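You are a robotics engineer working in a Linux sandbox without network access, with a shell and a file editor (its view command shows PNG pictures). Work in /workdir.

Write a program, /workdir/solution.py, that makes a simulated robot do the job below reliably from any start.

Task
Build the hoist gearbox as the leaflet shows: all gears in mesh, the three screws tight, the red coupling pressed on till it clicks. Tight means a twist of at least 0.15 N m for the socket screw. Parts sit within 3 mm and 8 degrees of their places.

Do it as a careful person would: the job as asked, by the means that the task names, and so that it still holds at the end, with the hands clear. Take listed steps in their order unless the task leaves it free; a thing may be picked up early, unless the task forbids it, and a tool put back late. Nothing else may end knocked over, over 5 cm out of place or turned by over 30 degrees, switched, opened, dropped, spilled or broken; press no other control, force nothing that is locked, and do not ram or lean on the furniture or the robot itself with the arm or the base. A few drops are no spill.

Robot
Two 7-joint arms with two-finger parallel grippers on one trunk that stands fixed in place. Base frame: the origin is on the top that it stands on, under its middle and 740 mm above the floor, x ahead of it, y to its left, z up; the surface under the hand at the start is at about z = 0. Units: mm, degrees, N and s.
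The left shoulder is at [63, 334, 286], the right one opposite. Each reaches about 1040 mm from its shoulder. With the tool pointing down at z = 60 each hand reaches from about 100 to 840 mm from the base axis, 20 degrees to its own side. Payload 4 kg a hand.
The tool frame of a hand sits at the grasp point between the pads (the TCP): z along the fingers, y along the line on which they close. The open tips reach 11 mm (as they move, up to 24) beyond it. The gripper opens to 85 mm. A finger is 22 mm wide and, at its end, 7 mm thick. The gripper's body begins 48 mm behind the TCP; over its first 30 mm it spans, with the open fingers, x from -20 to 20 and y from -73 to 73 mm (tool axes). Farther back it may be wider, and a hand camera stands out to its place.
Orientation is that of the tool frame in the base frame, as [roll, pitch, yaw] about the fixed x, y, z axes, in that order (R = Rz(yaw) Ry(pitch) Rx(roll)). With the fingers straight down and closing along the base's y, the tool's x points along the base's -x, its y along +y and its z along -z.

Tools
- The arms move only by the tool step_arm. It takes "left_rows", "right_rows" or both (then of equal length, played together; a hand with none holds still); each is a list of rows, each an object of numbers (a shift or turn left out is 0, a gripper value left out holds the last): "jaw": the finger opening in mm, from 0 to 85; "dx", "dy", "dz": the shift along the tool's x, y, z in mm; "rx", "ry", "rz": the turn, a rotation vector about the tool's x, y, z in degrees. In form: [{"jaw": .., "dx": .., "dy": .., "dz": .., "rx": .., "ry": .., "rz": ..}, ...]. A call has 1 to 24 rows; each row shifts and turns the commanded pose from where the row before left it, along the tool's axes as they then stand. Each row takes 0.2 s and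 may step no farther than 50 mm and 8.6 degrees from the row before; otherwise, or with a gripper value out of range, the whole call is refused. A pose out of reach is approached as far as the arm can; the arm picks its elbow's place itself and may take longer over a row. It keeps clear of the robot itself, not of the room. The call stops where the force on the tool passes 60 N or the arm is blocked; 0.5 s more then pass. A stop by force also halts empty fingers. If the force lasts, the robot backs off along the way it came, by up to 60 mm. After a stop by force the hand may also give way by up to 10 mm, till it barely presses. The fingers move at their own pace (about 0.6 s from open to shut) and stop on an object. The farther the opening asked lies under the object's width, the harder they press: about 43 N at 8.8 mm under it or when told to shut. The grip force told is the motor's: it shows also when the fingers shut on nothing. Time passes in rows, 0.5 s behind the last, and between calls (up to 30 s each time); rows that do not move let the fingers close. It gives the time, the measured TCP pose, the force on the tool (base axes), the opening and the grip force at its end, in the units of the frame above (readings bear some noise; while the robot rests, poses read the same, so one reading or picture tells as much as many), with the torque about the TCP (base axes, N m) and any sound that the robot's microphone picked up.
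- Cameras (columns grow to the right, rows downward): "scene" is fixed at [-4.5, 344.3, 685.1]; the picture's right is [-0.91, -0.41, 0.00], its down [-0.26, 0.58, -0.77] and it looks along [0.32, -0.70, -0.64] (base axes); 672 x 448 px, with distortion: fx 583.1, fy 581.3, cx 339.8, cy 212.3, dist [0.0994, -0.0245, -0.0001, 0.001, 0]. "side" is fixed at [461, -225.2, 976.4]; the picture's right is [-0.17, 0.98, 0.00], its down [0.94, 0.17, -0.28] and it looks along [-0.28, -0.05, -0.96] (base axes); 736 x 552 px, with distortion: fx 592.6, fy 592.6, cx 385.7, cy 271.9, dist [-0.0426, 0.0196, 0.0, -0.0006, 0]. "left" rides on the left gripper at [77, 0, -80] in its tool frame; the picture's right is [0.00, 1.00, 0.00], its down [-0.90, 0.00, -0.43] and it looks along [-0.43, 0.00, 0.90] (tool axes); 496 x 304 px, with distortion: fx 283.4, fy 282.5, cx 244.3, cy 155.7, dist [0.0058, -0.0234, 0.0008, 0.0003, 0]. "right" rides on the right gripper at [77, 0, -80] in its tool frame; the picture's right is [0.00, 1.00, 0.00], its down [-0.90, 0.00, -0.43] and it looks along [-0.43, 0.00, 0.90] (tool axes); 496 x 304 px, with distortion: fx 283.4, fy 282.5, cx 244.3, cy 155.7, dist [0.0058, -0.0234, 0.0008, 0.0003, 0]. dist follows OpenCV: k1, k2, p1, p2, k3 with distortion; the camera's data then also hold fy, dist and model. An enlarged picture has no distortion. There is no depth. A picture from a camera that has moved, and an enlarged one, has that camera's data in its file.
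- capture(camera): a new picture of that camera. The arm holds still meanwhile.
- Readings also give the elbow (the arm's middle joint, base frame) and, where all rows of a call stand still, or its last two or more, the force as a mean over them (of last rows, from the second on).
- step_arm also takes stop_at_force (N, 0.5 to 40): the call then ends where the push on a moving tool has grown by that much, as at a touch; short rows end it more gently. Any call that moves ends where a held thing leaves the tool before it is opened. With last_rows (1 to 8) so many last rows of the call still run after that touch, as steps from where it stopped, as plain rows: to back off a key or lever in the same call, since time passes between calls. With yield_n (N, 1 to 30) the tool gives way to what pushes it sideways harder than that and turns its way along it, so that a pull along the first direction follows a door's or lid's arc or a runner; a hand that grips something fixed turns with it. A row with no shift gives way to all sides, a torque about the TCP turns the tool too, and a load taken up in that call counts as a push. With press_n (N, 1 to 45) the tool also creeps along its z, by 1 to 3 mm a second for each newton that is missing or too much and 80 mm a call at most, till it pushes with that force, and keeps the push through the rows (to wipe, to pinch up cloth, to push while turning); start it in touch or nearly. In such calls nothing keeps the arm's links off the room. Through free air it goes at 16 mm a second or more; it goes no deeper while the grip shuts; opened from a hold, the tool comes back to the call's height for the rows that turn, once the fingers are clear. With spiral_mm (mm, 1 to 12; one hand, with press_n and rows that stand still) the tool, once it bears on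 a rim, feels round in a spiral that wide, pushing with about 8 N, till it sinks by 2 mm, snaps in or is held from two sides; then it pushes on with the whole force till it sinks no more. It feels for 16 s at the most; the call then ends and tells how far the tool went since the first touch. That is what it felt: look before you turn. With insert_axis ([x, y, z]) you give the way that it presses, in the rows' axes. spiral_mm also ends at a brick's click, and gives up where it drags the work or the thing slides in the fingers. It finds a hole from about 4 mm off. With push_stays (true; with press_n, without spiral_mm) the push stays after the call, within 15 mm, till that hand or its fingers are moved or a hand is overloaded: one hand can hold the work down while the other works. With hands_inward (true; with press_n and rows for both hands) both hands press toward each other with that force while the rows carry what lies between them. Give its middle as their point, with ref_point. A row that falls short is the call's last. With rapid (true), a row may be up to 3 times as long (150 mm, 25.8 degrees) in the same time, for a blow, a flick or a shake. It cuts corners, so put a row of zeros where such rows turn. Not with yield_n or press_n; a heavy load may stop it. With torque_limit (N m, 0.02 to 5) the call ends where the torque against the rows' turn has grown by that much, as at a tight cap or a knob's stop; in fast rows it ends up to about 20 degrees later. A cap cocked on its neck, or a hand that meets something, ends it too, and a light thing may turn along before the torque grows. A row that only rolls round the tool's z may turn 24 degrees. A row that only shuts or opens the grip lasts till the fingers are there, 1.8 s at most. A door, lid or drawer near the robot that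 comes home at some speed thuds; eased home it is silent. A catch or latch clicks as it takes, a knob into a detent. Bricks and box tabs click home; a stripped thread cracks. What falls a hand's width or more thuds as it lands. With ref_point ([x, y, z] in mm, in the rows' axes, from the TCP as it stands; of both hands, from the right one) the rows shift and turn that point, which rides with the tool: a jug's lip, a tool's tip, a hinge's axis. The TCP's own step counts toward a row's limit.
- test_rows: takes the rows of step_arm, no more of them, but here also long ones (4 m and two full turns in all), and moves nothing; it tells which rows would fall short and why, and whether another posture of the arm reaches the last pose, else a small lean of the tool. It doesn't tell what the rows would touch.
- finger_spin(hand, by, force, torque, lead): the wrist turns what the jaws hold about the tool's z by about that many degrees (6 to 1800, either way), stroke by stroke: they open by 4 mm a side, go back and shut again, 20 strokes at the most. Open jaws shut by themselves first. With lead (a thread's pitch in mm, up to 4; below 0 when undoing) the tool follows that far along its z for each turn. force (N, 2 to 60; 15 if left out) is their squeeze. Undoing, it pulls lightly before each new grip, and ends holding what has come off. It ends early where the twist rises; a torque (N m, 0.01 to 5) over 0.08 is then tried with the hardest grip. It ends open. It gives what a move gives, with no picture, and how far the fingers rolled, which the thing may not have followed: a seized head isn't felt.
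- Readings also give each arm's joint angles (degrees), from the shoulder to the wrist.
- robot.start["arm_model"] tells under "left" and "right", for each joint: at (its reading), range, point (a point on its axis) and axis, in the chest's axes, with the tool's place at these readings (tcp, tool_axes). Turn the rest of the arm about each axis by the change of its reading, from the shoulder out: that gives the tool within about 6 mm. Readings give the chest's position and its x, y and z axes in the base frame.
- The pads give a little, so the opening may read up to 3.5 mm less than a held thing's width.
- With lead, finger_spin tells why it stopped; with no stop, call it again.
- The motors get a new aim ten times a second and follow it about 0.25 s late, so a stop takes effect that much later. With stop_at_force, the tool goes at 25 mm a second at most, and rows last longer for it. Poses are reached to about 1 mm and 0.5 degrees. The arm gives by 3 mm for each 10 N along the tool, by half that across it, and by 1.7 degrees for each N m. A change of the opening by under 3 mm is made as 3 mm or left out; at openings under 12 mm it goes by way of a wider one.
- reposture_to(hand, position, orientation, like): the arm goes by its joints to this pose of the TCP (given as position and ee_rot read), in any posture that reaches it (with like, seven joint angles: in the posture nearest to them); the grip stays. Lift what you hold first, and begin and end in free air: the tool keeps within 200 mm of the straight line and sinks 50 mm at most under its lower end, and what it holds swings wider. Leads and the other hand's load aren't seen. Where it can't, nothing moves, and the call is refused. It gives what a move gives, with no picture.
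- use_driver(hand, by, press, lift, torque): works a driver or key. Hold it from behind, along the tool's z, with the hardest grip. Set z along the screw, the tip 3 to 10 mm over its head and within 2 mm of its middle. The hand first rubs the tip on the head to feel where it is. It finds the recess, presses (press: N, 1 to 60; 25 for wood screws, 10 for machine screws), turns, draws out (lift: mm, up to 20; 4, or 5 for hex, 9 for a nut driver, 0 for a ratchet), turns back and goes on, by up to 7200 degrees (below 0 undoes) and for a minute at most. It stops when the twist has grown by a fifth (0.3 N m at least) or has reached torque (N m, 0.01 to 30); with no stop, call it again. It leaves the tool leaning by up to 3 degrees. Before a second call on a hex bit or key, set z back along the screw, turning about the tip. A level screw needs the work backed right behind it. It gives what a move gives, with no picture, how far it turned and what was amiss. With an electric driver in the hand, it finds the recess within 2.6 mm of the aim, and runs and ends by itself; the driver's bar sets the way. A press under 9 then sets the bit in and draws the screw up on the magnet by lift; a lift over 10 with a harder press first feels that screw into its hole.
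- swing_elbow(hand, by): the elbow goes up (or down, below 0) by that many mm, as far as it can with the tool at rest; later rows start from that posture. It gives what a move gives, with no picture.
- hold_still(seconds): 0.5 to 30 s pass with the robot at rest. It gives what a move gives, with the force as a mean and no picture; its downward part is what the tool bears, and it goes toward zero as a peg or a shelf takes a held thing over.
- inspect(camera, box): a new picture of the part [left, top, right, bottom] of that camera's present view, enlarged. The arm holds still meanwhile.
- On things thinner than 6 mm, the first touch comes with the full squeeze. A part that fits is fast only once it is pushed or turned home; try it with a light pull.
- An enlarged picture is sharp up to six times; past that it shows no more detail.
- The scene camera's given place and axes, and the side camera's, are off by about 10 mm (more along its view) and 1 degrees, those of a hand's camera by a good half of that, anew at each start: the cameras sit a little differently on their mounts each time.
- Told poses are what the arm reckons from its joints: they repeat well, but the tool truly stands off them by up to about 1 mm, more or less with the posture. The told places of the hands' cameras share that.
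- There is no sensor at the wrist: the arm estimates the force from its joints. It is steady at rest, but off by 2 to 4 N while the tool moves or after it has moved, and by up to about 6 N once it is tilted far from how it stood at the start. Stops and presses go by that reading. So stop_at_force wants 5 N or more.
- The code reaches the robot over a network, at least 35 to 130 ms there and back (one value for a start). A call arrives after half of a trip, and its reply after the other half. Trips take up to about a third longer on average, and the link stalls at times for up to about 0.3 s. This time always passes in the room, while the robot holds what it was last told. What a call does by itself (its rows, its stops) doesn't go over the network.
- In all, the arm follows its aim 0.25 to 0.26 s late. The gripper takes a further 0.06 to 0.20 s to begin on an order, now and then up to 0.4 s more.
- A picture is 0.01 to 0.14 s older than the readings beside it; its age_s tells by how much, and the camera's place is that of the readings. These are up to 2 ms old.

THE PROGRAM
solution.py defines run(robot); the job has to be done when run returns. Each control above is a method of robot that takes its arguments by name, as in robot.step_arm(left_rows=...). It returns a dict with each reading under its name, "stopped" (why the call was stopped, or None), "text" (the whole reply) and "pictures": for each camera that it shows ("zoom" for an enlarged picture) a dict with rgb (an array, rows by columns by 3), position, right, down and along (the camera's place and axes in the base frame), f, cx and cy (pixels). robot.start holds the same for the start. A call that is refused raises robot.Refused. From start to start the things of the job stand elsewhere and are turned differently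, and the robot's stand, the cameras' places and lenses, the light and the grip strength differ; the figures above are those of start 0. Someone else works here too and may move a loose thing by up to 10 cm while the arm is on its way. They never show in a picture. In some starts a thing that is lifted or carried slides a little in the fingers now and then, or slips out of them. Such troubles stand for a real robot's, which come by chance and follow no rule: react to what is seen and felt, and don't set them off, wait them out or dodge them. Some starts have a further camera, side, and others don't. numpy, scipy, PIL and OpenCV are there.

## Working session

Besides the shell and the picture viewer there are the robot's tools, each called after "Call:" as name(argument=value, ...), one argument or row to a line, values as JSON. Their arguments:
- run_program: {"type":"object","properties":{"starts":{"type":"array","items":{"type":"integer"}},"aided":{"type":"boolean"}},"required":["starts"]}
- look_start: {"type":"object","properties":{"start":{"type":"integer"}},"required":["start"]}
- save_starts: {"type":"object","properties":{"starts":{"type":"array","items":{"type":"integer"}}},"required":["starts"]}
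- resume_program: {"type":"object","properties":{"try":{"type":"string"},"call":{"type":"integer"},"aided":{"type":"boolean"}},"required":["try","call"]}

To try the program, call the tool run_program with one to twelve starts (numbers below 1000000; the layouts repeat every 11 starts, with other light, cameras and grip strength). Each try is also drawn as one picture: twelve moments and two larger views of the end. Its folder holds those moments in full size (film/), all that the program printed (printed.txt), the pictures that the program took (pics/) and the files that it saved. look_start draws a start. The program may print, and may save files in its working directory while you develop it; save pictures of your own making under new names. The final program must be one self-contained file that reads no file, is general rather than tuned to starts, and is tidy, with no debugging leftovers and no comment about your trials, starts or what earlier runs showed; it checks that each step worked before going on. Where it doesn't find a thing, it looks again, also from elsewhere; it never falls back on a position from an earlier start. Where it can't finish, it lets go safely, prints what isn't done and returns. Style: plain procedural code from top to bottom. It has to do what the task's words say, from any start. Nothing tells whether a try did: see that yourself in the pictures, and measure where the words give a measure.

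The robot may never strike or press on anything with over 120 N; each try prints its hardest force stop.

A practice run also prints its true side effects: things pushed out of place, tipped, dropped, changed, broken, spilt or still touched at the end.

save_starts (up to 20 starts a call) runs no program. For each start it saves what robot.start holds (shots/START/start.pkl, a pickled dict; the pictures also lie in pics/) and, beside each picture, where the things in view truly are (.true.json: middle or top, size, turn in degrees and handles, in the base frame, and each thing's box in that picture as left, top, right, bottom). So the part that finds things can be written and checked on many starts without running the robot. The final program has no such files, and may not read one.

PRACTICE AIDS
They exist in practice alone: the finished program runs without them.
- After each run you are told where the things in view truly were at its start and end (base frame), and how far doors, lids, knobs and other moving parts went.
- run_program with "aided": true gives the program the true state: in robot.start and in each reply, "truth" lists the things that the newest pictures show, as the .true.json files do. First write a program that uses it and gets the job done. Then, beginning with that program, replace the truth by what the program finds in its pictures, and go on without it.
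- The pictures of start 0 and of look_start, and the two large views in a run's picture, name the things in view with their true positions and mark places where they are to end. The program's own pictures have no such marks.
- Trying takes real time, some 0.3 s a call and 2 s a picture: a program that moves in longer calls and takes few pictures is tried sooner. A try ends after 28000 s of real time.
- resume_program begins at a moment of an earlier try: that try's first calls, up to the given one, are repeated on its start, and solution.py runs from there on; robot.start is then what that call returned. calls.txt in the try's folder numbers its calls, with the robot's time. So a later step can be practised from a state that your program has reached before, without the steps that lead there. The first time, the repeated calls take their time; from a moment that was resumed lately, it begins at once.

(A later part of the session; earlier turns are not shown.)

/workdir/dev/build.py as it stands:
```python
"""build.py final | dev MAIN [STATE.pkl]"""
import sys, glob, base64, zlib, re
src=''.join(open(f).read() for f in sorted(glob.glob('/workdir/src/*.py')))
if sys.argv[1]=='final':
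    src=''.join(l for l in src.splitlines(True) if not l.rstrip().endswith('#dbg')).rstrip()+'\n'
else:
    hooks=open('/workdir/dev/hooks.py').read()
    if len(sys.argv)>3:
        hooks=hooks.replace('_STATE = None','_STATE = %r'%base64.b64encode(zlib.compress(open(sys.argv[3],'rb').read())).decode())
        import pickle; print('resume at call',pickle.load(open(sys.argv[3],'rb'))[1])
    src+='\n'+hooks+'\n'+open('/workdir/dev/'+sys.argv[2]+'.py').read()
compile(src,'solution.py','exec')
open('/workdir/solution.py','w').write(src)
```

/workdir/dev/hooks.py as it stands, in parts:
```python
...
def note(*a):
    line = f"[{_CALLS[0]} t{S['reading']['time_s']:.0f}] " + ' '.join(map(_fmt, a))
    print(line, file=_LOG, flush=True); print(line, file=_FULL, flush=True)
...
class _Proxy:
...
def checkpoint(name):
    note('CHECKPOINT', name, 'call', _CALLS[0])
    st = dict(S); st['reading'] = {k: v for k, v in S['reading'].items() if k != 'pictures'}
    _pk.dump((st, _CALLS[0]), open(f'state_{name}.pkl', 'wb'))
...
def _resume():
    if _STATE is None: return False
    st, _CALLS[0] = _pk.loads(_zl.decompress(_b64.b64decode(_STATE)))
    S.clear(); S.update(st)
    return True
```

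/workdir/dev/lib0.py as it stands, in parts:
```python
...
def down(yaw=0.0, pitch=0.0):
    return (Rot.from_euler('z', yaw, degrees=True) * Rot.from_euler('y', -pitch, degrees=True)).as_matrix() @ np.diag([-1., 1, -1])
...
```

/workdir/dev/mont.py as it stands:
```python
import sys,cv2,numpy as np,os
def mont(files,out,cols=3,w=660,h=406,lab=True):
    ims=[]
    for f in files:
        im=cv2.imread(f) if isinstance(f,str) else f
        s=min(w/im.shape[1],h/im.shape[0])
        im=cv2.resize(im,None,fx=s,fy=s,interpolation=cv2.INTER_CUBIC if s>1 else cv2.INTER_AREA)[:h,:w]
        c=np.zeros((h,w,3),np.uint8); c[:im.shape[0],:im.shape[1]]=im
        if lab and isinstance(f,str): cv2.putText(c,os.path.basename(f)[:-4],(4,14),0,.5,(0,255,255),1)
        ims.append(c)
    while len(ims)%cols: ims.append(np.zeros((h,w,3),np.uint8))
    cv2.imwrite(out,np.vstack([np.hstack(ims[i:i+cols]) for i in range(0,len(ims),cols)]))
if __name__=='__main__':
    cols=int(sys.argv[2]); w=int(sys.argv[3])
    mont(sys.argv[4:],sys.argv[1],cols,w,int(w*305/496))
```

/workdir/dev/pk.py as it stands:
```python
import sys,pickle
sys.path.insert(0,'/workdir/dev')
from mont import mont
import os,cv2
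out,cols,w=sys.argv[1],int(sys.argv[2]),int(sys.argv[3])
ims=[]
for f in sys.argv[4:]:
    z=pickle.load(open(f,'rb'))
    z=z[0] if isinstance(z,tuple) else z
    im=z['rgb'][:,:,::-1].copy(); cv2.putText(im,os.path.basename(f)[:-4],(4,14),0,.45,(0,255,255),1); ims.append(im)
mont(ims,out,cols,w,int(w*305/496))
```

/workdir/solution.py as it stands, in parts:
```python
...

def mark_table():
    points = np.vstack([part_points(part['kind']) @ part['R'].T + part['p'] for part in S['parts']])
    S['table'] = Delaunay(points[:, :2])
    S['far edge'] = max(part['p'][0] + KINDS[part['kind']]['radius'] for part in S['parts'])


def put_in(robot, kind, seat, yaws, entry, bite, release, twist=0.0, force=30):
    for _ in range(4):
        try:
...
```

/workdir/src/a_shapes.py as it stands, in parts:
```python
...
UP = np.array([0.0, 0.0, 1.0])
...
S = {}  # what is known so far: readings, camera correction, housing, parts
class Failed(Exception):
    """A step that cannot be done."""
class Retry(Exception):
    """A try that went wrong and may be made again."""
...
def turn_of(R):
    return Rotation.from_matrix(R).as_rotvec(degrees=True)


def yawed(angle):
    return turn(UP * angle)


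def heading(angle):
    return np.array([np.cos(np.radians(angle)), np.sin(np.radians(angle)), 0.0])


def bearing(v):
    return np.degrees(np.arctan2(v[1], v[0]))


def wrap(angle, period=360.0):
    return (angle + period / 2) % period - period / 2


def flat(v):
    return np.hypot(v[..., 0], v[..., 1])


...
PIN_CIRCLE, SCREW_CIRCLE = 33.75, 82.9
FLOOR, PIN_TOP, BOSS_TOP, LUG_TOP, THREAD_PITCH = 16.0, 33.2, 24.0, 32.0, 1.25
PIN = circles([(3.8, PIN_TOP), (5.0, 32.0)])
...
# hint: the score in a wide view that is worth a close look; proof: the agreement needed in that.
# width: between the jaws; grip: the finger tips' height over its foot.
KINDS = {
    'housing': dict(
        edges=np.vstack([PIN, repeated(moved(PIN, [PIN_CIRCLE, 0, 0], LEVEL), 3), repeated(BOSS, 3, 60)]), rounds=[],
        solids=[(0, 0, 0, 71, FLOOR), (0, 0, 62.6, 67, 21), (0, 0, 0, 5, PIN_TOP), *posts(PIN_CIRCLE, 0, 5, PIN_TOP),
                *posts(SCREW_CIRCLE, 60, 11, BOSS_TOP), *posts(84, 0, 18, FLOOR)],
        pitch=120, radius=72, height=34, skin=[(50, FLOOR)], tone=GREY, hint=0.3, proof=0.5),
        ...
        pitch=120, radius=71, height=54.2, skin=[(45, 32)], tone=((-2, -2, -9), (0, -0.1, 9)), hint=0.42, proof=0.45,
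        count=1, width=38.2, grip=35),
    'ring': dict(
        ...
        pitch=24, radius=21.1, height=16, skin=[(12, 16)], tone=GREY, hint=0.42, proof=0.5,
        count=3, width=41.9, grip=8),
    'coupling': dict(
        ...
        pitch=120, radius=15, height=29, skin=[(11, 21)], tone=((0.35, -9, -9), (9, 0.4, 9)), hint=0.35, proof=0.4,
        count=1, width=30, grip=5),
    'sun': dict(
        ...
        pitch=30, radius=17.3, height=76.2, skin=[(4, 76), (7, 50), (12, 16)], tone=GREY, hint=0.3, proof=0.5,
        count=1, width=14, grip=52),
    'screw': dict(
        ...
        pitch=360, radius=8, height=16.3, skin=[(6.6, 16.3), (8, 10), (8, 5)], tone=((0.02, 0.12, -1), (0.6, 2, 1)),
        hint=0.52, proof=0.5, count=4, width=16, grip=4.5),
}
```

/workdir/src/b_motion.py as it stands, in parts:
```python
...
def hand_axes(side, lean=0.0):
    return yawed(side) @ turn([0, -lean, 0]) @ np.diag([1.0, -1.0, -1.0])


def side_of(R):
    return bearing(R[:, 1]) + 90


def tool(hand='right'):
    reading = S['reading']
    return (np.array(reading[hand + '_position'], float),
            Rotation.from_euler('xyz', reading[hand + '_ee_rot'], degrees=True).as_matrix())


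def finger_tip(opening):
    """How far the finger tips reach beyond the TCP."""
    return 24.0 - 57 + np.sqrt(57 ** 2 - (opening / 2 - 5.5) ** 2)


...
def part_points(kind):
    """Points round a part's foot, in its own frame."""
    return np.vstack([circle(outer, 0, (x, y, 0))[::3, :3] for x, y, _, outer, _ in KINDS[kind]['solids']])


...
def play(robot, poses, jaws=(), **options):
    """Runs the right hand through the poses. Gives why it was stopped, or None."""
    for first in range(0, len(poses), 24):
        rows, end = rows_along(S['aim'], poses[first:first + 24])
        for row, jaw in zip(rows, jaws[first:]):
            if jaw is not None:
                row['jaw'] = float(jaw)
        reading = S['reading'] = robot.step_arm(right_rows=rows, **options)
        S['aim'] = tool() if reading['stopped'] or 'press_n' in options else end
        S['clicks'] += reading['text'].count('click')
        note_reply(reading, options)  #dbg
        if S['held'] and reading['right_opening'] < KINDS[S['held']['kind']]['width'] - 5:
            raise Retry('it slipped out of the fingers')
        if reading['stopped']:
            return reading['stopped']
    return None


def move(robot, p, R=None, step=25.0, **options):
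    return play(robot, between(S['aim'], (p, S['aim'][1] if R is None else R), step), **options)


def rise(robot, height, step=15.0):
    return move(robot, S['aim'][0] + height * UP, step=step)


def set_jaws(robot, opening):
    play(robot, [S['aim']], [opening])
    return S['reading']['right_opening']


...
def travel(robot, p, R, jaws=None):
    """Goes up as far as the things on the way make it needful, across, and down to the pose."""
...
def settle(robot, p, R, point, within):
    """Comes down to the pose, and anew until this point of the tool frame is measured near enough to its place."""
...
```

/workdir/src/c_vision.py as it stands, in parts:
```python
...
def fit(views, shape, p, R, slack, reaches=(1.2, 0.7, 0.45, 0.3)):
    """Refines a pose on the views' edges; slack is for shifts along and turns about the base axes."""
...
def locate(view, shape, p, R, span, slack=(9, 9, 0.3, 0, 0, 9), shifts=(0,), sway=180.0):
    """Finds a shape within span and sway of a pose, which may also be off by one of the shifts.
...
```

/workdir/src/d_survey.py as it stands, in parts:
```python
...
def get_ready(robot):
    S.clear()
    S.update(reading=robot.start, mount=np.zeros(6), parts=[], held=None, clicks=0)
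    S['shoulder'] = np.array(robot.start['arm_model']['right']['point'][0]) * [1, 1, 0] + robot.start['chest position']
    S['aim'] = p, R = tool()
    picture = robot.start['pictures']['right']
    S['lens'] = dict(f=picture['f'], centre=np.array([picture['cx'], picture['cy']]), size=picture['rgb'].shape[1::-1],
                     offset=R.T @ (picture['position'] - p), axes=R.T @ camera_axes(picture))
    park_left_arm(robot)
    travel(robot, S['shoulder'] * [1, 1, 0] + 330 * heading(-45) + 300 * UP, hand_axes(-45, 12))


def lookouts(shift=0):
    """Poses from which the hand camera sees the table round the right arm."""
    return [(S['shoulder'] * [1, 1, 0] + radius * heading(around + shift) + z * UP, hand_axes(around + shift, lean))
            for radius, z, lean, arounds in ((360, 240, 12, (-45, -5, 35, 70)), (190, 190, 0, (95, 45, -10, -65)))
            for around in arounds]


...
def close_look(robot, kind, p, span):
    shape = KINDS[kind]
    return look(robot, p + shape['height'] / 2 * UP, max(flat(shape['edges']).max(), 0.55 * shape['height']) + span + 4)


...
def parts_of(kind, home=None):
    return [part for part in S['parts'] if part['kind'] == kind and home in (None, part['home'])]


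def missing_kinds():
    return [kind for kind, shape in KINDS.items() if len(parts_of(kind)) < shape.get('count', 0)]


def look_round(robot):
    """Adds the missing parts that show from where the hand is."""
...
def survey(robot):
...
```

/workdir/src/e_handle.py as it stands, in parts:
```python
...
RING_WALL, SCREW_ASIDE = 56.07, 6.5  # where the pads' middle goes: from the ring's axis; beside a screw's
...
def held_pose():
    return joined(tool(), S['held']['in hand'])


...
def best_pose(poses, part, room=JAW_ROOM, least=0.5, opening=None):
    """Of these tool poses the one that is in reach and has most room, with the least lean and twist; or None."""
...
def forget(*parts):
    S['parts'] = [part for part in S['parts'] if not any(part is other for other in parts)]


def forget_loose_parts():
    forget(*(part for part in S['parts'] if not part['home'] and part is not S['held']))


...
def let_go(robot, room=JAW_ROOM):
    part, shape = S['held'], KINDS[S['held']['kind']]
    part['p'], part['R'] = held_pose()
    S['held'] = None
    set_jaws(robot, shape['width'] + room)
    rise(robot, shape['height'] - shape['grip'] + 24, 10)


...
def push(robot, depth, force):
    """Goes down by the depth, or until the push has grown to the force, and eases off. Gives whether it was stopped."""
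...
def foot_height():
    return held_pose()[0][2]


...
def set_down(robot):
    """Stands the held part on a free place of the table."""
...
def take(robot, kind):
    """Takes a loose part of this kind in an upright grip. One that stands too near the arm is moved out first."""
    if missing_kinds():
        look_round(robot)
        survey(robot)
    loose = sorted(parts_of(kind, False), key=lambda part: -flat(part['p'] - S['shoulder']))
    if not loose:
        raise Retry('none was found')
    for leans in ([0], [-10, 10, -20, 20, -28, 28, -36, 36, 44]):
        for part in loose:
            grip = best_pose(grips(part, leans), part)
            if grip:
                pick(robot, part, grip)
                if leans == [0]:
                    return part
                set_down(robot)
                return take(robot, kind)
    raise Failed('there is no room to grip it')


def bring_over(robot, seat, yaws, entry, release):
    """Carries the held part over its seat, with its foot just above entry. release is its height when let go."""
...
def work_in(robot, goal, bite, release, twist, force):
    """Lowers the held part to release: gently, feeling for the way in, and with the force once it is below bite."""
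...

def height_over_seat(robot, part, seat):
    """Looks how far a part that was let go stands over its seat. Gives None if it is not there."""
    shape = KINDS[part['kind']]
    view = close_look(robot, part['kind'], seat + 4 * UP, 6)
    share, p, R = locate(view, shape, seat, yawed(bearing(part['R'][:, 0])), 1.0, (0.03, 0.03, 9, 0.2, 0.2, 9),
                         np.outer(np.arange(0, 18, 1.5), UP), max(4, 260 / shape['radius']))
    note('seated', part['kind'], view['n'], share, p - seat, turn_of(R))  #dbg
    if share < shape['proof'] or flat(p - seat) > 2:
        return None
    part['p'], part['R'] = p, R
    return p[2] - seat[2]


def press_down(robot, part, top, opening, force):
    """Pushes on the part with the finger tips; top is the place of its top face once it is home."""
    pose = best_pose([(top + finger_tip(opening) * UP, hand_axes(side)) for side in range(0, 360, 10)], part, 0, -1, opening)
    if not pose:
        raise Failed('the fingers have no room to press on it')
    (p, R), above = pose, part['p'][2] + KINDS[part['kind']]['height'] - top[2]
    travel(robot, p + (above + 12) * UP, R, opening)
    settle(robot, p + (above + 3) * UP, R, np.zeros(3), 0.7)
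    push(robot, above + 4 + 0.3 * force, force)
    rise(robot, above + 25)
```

```bash
cd /workdir && cat runs/021_start0/log.txt | cut -c1-220
```

```text
[324 t551] examine screw 0 0.92 [394.5  -35.15  10.11] 0.01 True
[327 t555] grip screw lean 0.00 twist -1.35 off [0.07 0.1  0.11] [-0.08 -0.03 -0.39] 12.70
[330 t559] in hand screw 1 0.96 [-0.46  0.11 -0.  ] [-0.03  0.15 -0.  ]
[335 t566] over [0.63 0.32 0.33] [0.13 0.13 0.01]
[336 t568] push 8 False [295.98 -18.75  23.69] [-1.1, 2.1, 3.4]
[340 t571] seated screw 2 0.93 [ 0.31 -0.03  7.56] [ 0.21  0.08 -4.29]
[350 t637] seated screw 3 0.92 [ 0.27 -0.31  3.07] [-0.13 -0.18 -4.29]
[360 t702] seated screw 4 0.96 [ 0.27 -0.31 -0.11] [-0.07 -0.07 -4.29]
[376 t730] twists -0.09 [-0.08 -0.01  0.01  0.24  0.09  0.32  0.19  0.21  0.25  0.11]
[377 t731] CHECKPOINT screw1 call 377
[379 t732] examine screw 5 0.88 [394.22 -75.51  10.08] -3.44 True
[382 t736] grip screw lean 0.00 twist -0.70 off [ 0.08 -0.35 -0.63] [ 0.08 -0.35 -0.73] 13.20
[386 t745] in hand screw 6 0.91 [ 0.23 -0.02  0.  ] [ 0.03  0.06 -0.  ]
[389 t749] over [ 0.04 -0.01  0.51] [-0.13 -0.24  0.11]
[390 t751] push 8 False [171.92 -90.02  24.63] [1.9, 0.7, 6.7]
[394 t754] seated screw 7 0.93 [0.68 0.02 7.32] [  0.07   0.47 115.86]
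[404 t821] seated screw 8 0.82 [ 1.21 -0.4   1.75] [  0.03   0.45 115.86]
[411 t864] seated screw 9 0.96 [ 0.81 -0.26 -0.15] [  0.09   0.43 115.86]
[427 t891] twists 0.11 [ 0.03  0.06  0.01 -0.04 -0.23 -0.28  0.09  0.32  0.08  0.24]
[428 t891] seated screw 10 0.89 [-0.39  0.81  1.33] [  0.14   0.06 115.86]
[434 t925] seated screw 11 0.95 [ 0.42 -0.11  0.08] [  0.07   0.67 115.86]
[450 t953] twists -0.29 [ 0.33  0.11  0.14  0.15  0.03 -0.02 -0.08  0.07  0.33  0.37]
[451 t954] CHECKPOINT screw2 call 451
[453 t959] examine screw 12 0.91 [ 394.43 -115.45   10.15] -5.69 True
[456 t963] grip screw lean 0.00 twist 1.63 off [-0.25 -0.15 -0.06] [ 0.08  0.07 -0.26] 13.20
[459 t969] in hand screw 13 0.84 [ 0.46  0.05 -0.  ] [-0.01  0.1   0.  ]
[460 t971] over [ 0.24 -0.19 -0.26] [-0.28  0.08 -0.09]
[461 t972] push 8 False [ 296.04 -161.78   23.75] [-0.6, 2.5, 2.5]
[465 t976] seated screw 14 0.88 [-0.31  0.58  7.44] [  -0.27    0.18 -124.19]
[475 t1042] seated screw 15 0.93 [0.08 0.66 2.98] [   0.15   -0.05 -124.19]
[485 t1103] seated screw 16 0.93 [-0.08  0.42 -0.21] [   0.01   -0.03 -124.19]
[501 t1130] twists -0.39 [0.17 0.09 0.02 0.11 0.02 0.08 0.27 0.32 0.33 0.25]
[502 t1132] CHECKPOINT screw3 call 502
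[505 t1135] examine coupling 17 0.78 [ 265.4  -501.02   -0.34] 32.36 True
[509 t1142] grip coupling lean 0.00 twist 2.17 off [-0.65 -0.03 -0.23] [-0.59  0.05  0.17] 30.00
[513 t1150] in hand coupling 18 0.75 [-0.27 -0.15  0.14] [-0.02  0.12 -1.12]
[517 t1156] over [ 0.02 -0.01 -0.08] [ 0.12  0.12 -0.01]
[517 t1156] CHECKPOINT coupling_over call 517
[518 t1158] push 8 True [254.26 -90.39  81.22] [-1.0, -0.2, -0.5]
   #519 heard: snap
[519 t1161] push 30 False [254.7  -89.72  72.82] [-2.5, -1.2, 25.1]
[523 t1164] seated coupling 19 0.80 [-0.1  -0.4   2.96] [  0.09   0.14 120.51]
[526 t1177] push 40 True [254.7 -89.8 128.9] [-0.8, 2.0, 1.0]
[528 t1178] seated coupling 20 0.83 [0.51 0.3  4.59] [ -0.07  -0.21 119.29]
```

```bash
cd /workdir; tail -18 runs/021_start0/full.txt | cut -c1-230; python3 dev/pk.py v/m.png 4 496 runs/021_start0/v0{08,10,17,18,19,20}.pkl
```

```text
   #516 [254.8, -90.3, 123.4] [180.0, -0.2, 49.2] F[-0.9, 0.9, 0.2] T[-0.19, 0.07, 0.01] o30.0 g43.5 j[33, 19, -21, 126, 12, 36, -14]  
   #517 [254.3, -90.6, 123.3] [180.0, -0.2, 49.2] F[-1.1, 0.8, 0.4] T[-0.23, -0.02, 0.26] o30.0 g42.8 j[34, 19, -21, 127, 12, 36, -14]  
[517 t1156] over [ 0.02 -0.01 -0.08] [ 0.12  0.12 -0.01]
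[517 t1156] CHECKPOINT coupling_over call 517
   #518 [254.2, -90.7, 109.4] [180.0, -0.2, 49.1] F[-1.0, -0.2, -0.5] T[-0.07, 0.0, 0.08] o30.0 g43.2 j[34, 21, -20, 128, 13, 33, -15] {'stop_at_force': 8} stopped in row 9 (right hand): the force on the tool changed by as much as
[518 t1158] push 8 True [254.26 -90.39  81.22] [-1.0, -0.2, -0.5]
   #519 [254.5, -90.1, 101.0] [179.9, -0.5, 49.0] F[-2.5, -1.2, 25.1] T[-0.52, 0.1, 0.18] o30.0 g42.5 j[35, 22, -20, 128, 14, 31, -17] {'stop_at_force': 30} heard: snap
[519 t1161] push 30 False [254.7  -89.72  72.82] [-2.5, -1.2, 25.1]
   #520 [254.3, -90.2, 101.0] [179.9, -0.5, 49.1] F[1.3, 3.3, -0.2] T[-0.39, -0.03, 0.19] o30.0 g42.8 j[36, 22, -19, 128, 14, 31, -16]  
   #521 [253.9, -90.8, 101.3] [-179.9, -0.1, 49.1] F[-0.3, 2.7, -0.3] T[-0.41, -0.05, 0.13] o34.8 g0.0 j[35, 22, -20, 128, 14, 32, -16]  
   #522 [254.2, -90.6, 149.1] [-179.9, -0.1, 49.1] F[-0.9, 1.3, -0.2] T[-0.29, 0.07, 0.01] o34.8 g0.1 j[32, 15, -23, 124, 9, 42, -11]  
[523 t1164] seated coupling 19 0.80 [-0.1  -0.4   2.96] [  0.09   0.14 120.51]
   #524 [254.2, -90.5, 140.5] [-179.9, -0.1, 50.1] F[-1.5, 1.5, 0.8] T[-0.18, -0.09, 0.12] o0.0 g34.6 j[32, 17, -23, 125, 10, 40, -11]  
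   #525 [254.2, -90.4, 130.4] [-179.9, -0.1, 50.1] F[-1.9, 2.2, 0.9] T[-0.24, -0.16, 0.09] o0.0 g34.6 j[33, 18, -22, 126, 11, 38, -12]  
   #526 [254.7, -89.8, 128.9] [179.8, -0.1, 50.1] F[-0.8, 2.0, 1.0] T[-0.2, 0.02, 0.02] o0.0 g33.3 j[33, 18, -22, 126, 11, 38, -13] {'stop_at_force': 40} stopped in row 8 (right hand): the force on the tool changed by as much as w
[526 t1177] push 40 True [254.7 -89.8 128.9] [-0.8, 2.0, 1.0]
   #527 [254.0, -90.3, 156.8] [179.8, -0.2, 50.1] F[-0.2, 0.6, -0.2] T[0.0, -0.02, -0.09] o0.0 g34.4 j[32, 14, -23, 124, 8, 43, -10]  
[528 t1178] seated coupling 20 0.83 [0.51 0.3  4.59] [ -0.07  -0.21 119.29]
```

View /workdir/v/m.png

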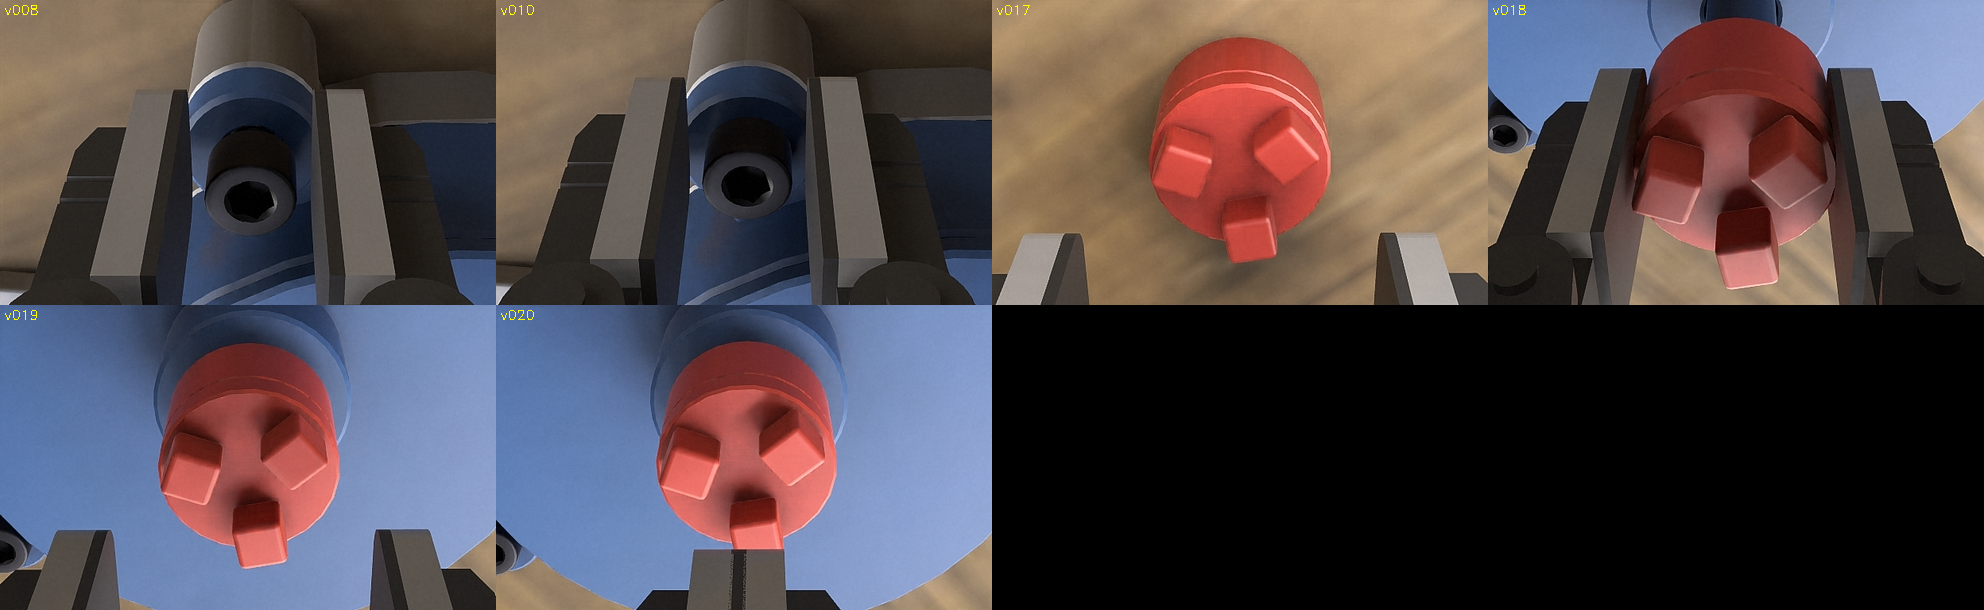

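View /workdir/runs/021_start0/film.png

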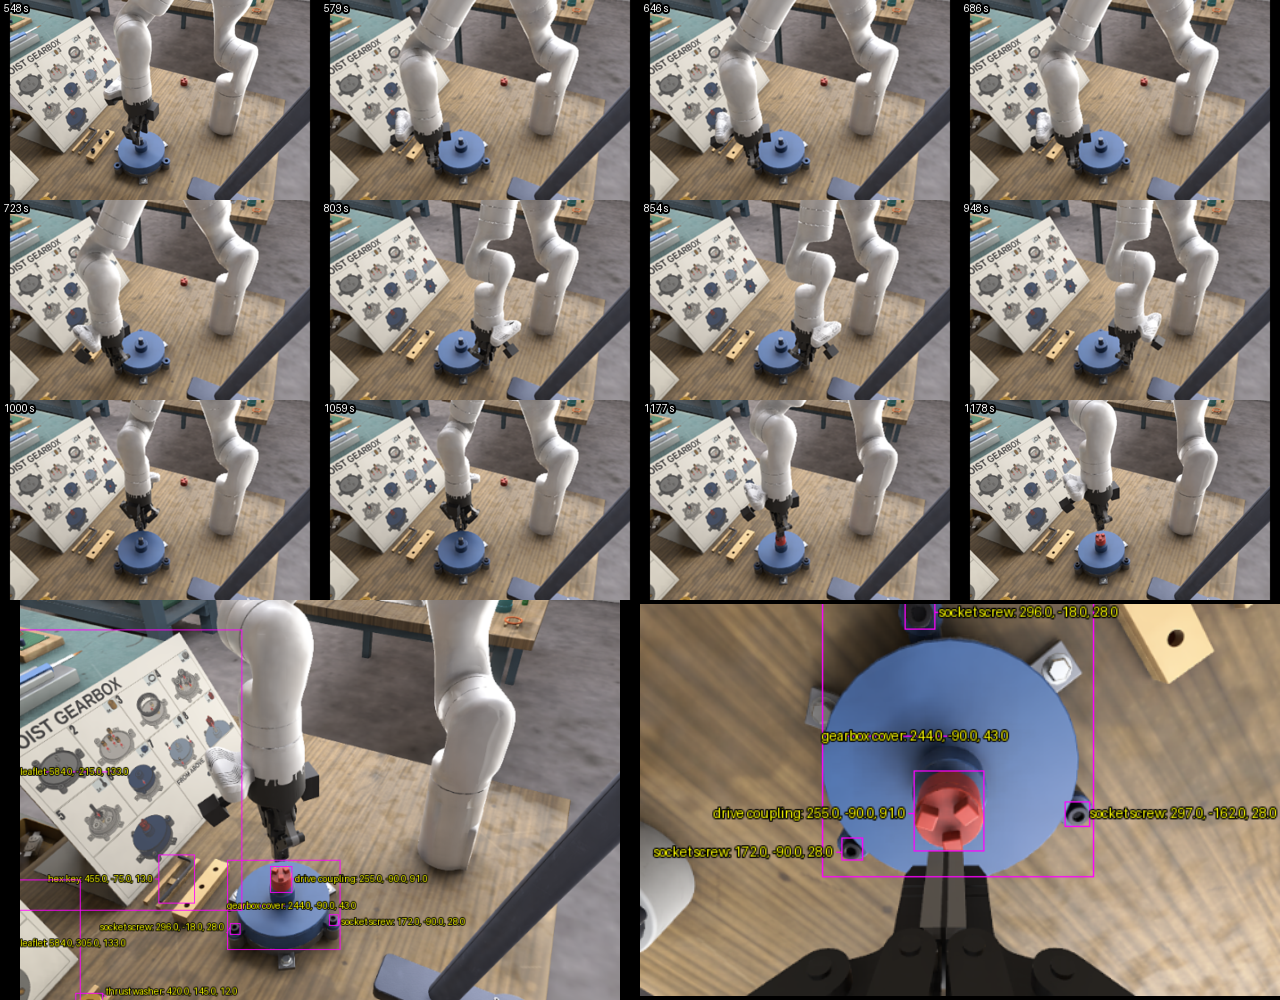

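```bash
cd /workdir && python3 - <<'E'
s=open('src/b_motion.py').read()
s=s.replace("        S['clicks'] += reading['text'].count('click')\n","        S['clicked'] |= 'snap' in reading['text'] or 'click' in reading['text']\n")
open('src/b_motion.py','w').write(s)
s=open('src/d_survey.py').read()
s=s.replace("clicks=0","clicked=False")
s+='''def mark_table():
    """Notes how far the table is sure to be bare, from where the parts stand."""
    points = np.vstack([part_points(part['kind']) @ part['R'].T + part['p'] for part in S['parts']])
    S['table'] = Delaunay(points[:, :2])
    S['far edge'] = max(part['p'][0] + KINDS[part['kind']]['radius'] for part in S['parts'])


'''
open('src/d_survey.py','w').write(s)
s=open('src/e_handle.py').read()
old=s[s.index('def height_over_seat'):s.index('def press_down')]
new='''def height_over_seat(robot, part, seat):
    """Looks how far a part that was let go stands over its seat. Gives None if it is not there."""
    shape = KINDS[part['kind']]
    view = close_look(robot, part['kind'], seat + 4 * UP, 6)
    _, p, R = locate(view, shape, seat, yawed(bearing(part['R'][:, 0])), 1.5, (9, 9, 0.3, 0, 0, 9),
                     np.outer(np.arange(0, 19, 2), UP), max(4, 260 / shape['radius']))
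    ray = p + shape['edges'][:, 2].mean() * UP - view['eye']
    p = p + ray * ((seat - p)[:2] @ ray[:2]) / flat(ray) ** 2
    share, p, R = fit([view], shape, p, R, (0.05, 0.05, 9, 0.2, 0.2, 9 * (shape['pitch'] < 360)))
    note('seated', part['kind'], view['n'], share, p - seat, turn_of(R))  #dbg
    if share < shape['proof'] or flat(p - seat) > 2:
        return None
    part['p'], part['R'] = p, R
    return p[2] - seat[2]


'''
s=s.replace(old,new)
old=s[s.index('def press_down'):]
new='''def press_down(robot, part, seat, force):
    """Pushes on the part's top with the finger tips. Gives the height over its seat at which it then stands."""
    shape = KINDS[part['kind']]
    opening, above = shape['press'], part['p'][2] - seat[2]
    home = seat + (shape['height'] + finger_tip(opening)) * UP
    pose = best_pose([(home, hand_axes(side)) for side in range(0, 360, 10)], part, 0, -1, opening)
    if not pose:
        raise Retry('the fingers have no room to press on it')
    travel(robot, home + (above + 12) * UP, pose[1], opening)
    settle(robot, home + (above + 3) * UP, pose[1], np.zeros(3), 0.7)
    push(robot, above + 4 + 0.4 * force, force)
    height = tool()[0][2] - home[2]
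    note('pressed', part['kind'], height)  #dbg
    rise(robot, above + 25)
    part['p'] = seat + height * UP
    return height


'''
s=s.replace(old,new)
s=s.replace('''    loose = sorted(parts_of(kind, False), key=lambda part: -flat(part['p'] - S['shoulder']))''','''    loose = sorted(parts_of(kind, False), key=lambda part: -flat(part['p'] - S['shoulder']) - 100 * part['p'][2])''')
s=s.replace('''    if missing_kinds():
        look_round(robot)
        survey(robot)
''','''    if S['held']:
        return S['held']
    if missing_kinds():
        look_round(robot)
        survey(robot)
''')
open('src/e_handle.py','w').write(s)
s=open('src/a_shapes.py').read()
s=s.replace("count=1, width=38.2, grip=35)","count=1, width=38.2, grip=35, press=20)")
s=s.replace("count=3, width=41.9, grip=8)","count=3, width=41.9, grip=8, press=19)")
s=s.replace("count=1, width=30, grip=5)","count=1, width=30, grip=5, press=0)")
s=s.replace("count=1, width=14, grip=52)","count=1, width=14, grip=52, press=0)")
s=s.replace("count=4, width=16, grip=4.5)","count=4, width=16, grip=4.5, press=11)")
s=s.replace("# width: between the jaws; grip: the finger tips' height over its foot.","# width: between the jaws; grip: the finger tips' height over its foot; press: the opening for pushing on its top.")
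s=s.replace("FLOOR, PIN_TOP, BOSS_TOP, LUG_TOP, THREAD_PITCH = 16.0, 33.2, 24.0, 32.0, 1.25","FLOOR, PIN_TOP, BOSS_TOP, LUG_TOP, COUPLING_SEAT, SHAFT_TOP = 16.0, 33.2, 24.0, 32.0, 76.0, 92.2")
open('src/a_shapes.py','w').write(s)
E
cat > src/f_steps.py <<'E'
# ---------------------------------------------------------------- the leaflet's steps

STROKE, THREAD_PITCH, SCREW_OPENING = 24.0, 1.25, 17.0
TIGHT = 0.22  # N m; the 0.15 asked for and a margin for the reading's noise


def on_housing(radius, angle, z):
    return S['housing']['p'] + S['housing']['R'] @ (radius * heading(angle)) + z * UP


def free_seat(kind, places):
    """The first of these places (radius, angle) on the housing that has no part of this kind yet."""
    return on_housing(*places[len(parts_of(kind, True))], FLOOR)


def put_in(robot, kind, seat, yaws, entry, bite, release, twist=0.0, force=30):
    part = take(robot, kind)
    goal = bring_over(robot, seat, yaws, entry, release)
    if not work_in(robot, goal, bite, release, twist, force):
        raise Retry('it does not go in')
    let_go(robot, 5)
    height = height_over_seat(robot, part, seat)
    if height is None:
        forget(part)
        raise Retry('it is not at its place')
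    for force in (30, 40):
        if height > 1.0 and 'press' in KINDS[kind]:
            height = press_down(robot, part, seat, force)
    if height > 1.6:
        raise Retry('it does not go home')
    return part


def fit_bush(robot):
    seat = free_seat('bush', [(0, 0), (PIN_CIRCLE, 0), (PIN_CIRCLE, 120), (PIN_CIRCLE, 240)])
    return put_in(robot, 'bush', seat, range(0, 360, 10), PIN_TOP, 30, FLOOR)


def fit_ring(robot):
    return put_in(robot, 'ring', on_housing(0, 0, FLOOR), range(0, 360, 4), 22, 19, FLOOR, 1.0)


def fit_planet(robot):
    seat = free_seat('planet', [(PIN_CIRCLE, 0), (PIN_CIRCLE, 120), (PIN_CIRCLE, 240)])
    towards = bearing(seat - S['housing']['p'])
    yaw = towards - 24 * ((towards - bearing(parts_of('ring')[0]['R'][:, 0])) * 42 / 360 + 0.5)
    return put_in(robot, 'planet', seat, yaw + np.arange(0, 360, 24), 34, 30.5, 27, 3.0, 18)


def fit_sun(robot):
    phases = []
    for planet in parts_of('planet'):
        towards = bearing(planet['p'] - S['housing']['p'])
        phases.append(towards - 30 * (0.5 - (towards + 180 - bearing(planet['R'][:, 0])) / 24))
    yaw = bearing(sum(heading(12 * phase) for phase in phases)) / 12
    note('sun phases', wrap(np.array(phases) - yaw, 30))  #dbg
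    return put_in(robot, 'sun', on_housing(0, 0, FLOOR), yaw + np.arange(0, 360, 30), PIN_TOP, 30, FLOOR, 4.0)


def fit_cover(robot):
    yaws = bearing(S['housing']['R'][:, 0]) + np.array([60, 180, 300])
    return put_in(robot, 'cover', on_housing(0, 0, FLOOR), yaws, SHAFT_TOP, 19, FLOOR, 0.5)


def screw_grip(seat, height, angle):
    """The tool's pose on a screw that stands so high over its seat; at angle 0 the fingers face away from the cover."""
    side = bearing(seat - S['housing']['p']) + angle
    lift = max(height, 0.3) + KINDS['screw']['grip'] + finger_tip(KINDS['screw']['width'])
    return seat + lift * UP + SCREW_ASIDE * heading(side), hand_axes(side)


def drive_screw(robot, seat, height):
    """Turns the screw in by short strokes, since the cover leaves the fingers little room, and follows it down."""
    poses, jaws, sink = [], [], THREAD_PITCH * STROKE / 180
    for _ in range(int(np.clip(height / sink + 6, 6, 24))):
        poses += [screw_grip(seat, height, STROKE * end) for end in (-1, 0, 1, 1, 1, 0)]
        height -= sink
        poses += [screw_grip(seat, height, -STROKE)] * 2
        jaws += [SCREW_OPENING, None, None, None, 0, None, None, None]
    stopped = play(robot, poses, jaws, rapid=True)
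    set_jaws(robot, SCREW_OPENING)
    if stopped:
        raise Retry('the fingers met something')


def screw_twist(robot, seat):
    """One slow stroke. Gives the greatest twist in N m, from the torque reading and from how far the wrist gives."""
    move(robot, *screw_grip(seat, 0, STROKE))
    slack, twists = turn_of(tool()[1] @ S['aim'][1].T)[2], []
    set_jaws(robot, 0)
    for angle in np.linspace(STROKE, -STROKE, 11)[1:]:
        move(robot, *screw_grip(seat, 0, angle))
        give = turn_of(tool()[1] @ S['aim'][1].T)[2] - slack
        twists.append((S['reading']['right_torque'][2] + give / 1.7) / 2)
    set_jaws(robot, SCREW_OPENING)
    note('twists', slack, np.array(twists))  #dbg
    return np.convolve(twists, [0.5, 0.5]).max()


def fit_screw(robot):
    seat = free_seat('screw', [(SCREW_CIRCLE, 60), (SCREW_CIRCLE, 180), (SCREW_CIRCLE, 300)])
    part = take(robot, 'screw')
    yaw = bearing(seat - S['housing']['p']) + bearing(held_pose()[1][:, 0]) - side_of(tool()[1])
    goal = bring_over(robot, seat, [yaw], LUG_TOP, BOSS_TOP)
    if not work_in(robot, goal, LUG_TOP - 4, BOSS_TOP - 0.5, 0, 8):
        raise Retry('it does not go in')
    move(robot, *screw_grip(seat, foot_height() - FLOOR - 0.8, -STROKE))
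    part['p'], part['R'] = held_pose()
    S['held'] = None
    set_jaws(robot, SCREW_OPENING)
    for _ in range(9):
        height = height_over_seat(robot, part, seat)
        if height is None:
            forget(part)
            raise Retry('it is not in its hole')
        if height < 1.2 and screw_twist(robot, seat) > TIGHT:
            rise(robot, 35)
            return part
        drive_screw(robot, seat, height)
    raise Failed('it does not get tight')


def fit_coupling(robot):
    seat, yaws = on_housing(0, 0, COUPLING_SEAT), bearing(S['housing']['R'][:, 0]) + np.array([0, 120, 240])
    part = take(robot, 'coupling')
    goal = bring_over(robot, seat, yaws, SHAFT_TOP, COUPLING_SEAT)
    S['clicked'] = False
    if not work_in(robot, goal, SHAFT_TOP - 4, COUPLING_SEAT + 4, 0, 12):
        raise Retry('it does not go on')
    let_go(robot, 5)
    if height_over_seat(robot, part, seat) is None:
        forget(part)
        raise Retry('it is not at its place')
    for _ in range(3):
        if press_down(robot, part, seat, 40) < 1.5 and S['clicked']:
            return part
    raise Failed('it did not click')


STEPS = dict(bush=fit_bush, ring=fit_ring, planet=fit_planet, sun=fit_sun, cover=fit_cover, screw=fit_screw,
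             coupling=fit_coupling)


def recover(robot):
    """Gets clear of the work after a try that went wrong."""
    part = S['held']
    S['aim'] = tool()
    if part and S['reading']['right_opening'] < KINDS[part['kind']]['width'] - 5:
        S['held'] = None
        forget(part)
        forget_loose_parts()
        note('DROPPED', part['kind'], tool()[0])  #dbg
        checkpoint('drop' + str(S['reading']['time_s']))  #dbg
    rise(robot, 30, 6)


def with_retries(robot, step):
    for tries_left in range(6, -1, -1):
        try:
            return step(robot)
        except Retry as why:
            note('RETRY', why)  #dbg
            if not tries_left:
                raise Failed(why)
            recover(robot)


def stand_back(robot):
    """Puts down what is still held and takes the hand away from the work."""
    if S['held']:
        set_down(robot)
    travel(robot, *lookouts()[1], 85)


def build(robot):
    with_retries(robot, find_housing)
    with_retries(robot, calibrate)
    with_retries(robot, survey)
    mark_table()
    checkpoint('survey')  #dbg
    assemble(robot)


def assemble(robot):
    for kind, step in STEPS.items():
        while len(parts_of(kind, True)) < KINDS[kind]['count']:
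            with_retries(robot, step)['home'] = True
            checkpoint(kind + str(len(parts_of(kind, True))))  #dbg


def run(robot):
    get_ready(robot)
    try:
        build(robot)
        print('The gearbox is built.')
    except (Failed, robot.Refused) as why:
        print(f'Stopped: {why}. Not fitted:',
              ', '.join(kind for kind in STEPS if len(parts_of(kind, True)) < KINDS[kind]['count']))
    try:
        with_retries(robot, stand_back)
    except (Failed, robot.Refused) as why:
        print(f'The hand could not be taken clear: {why}.')
E
cat > dev/t_all.py <<'E'
_run = run
def run(robot):
    global get_ready, build
    robot = _Proxy(robot); t = _time.time()
    try:
        if _resume():
            S.setdefault('clicked', False)
            get_ready = lambda robot: None
            build = assemble
        _run(robot)
    except Exception:
        print(_tb.format_exc()[-400:])
    print(round(_time.time() - t), round(_time.process_time()))
E
python3 dev/build.py dev t_all
```

```text
(no output)
```

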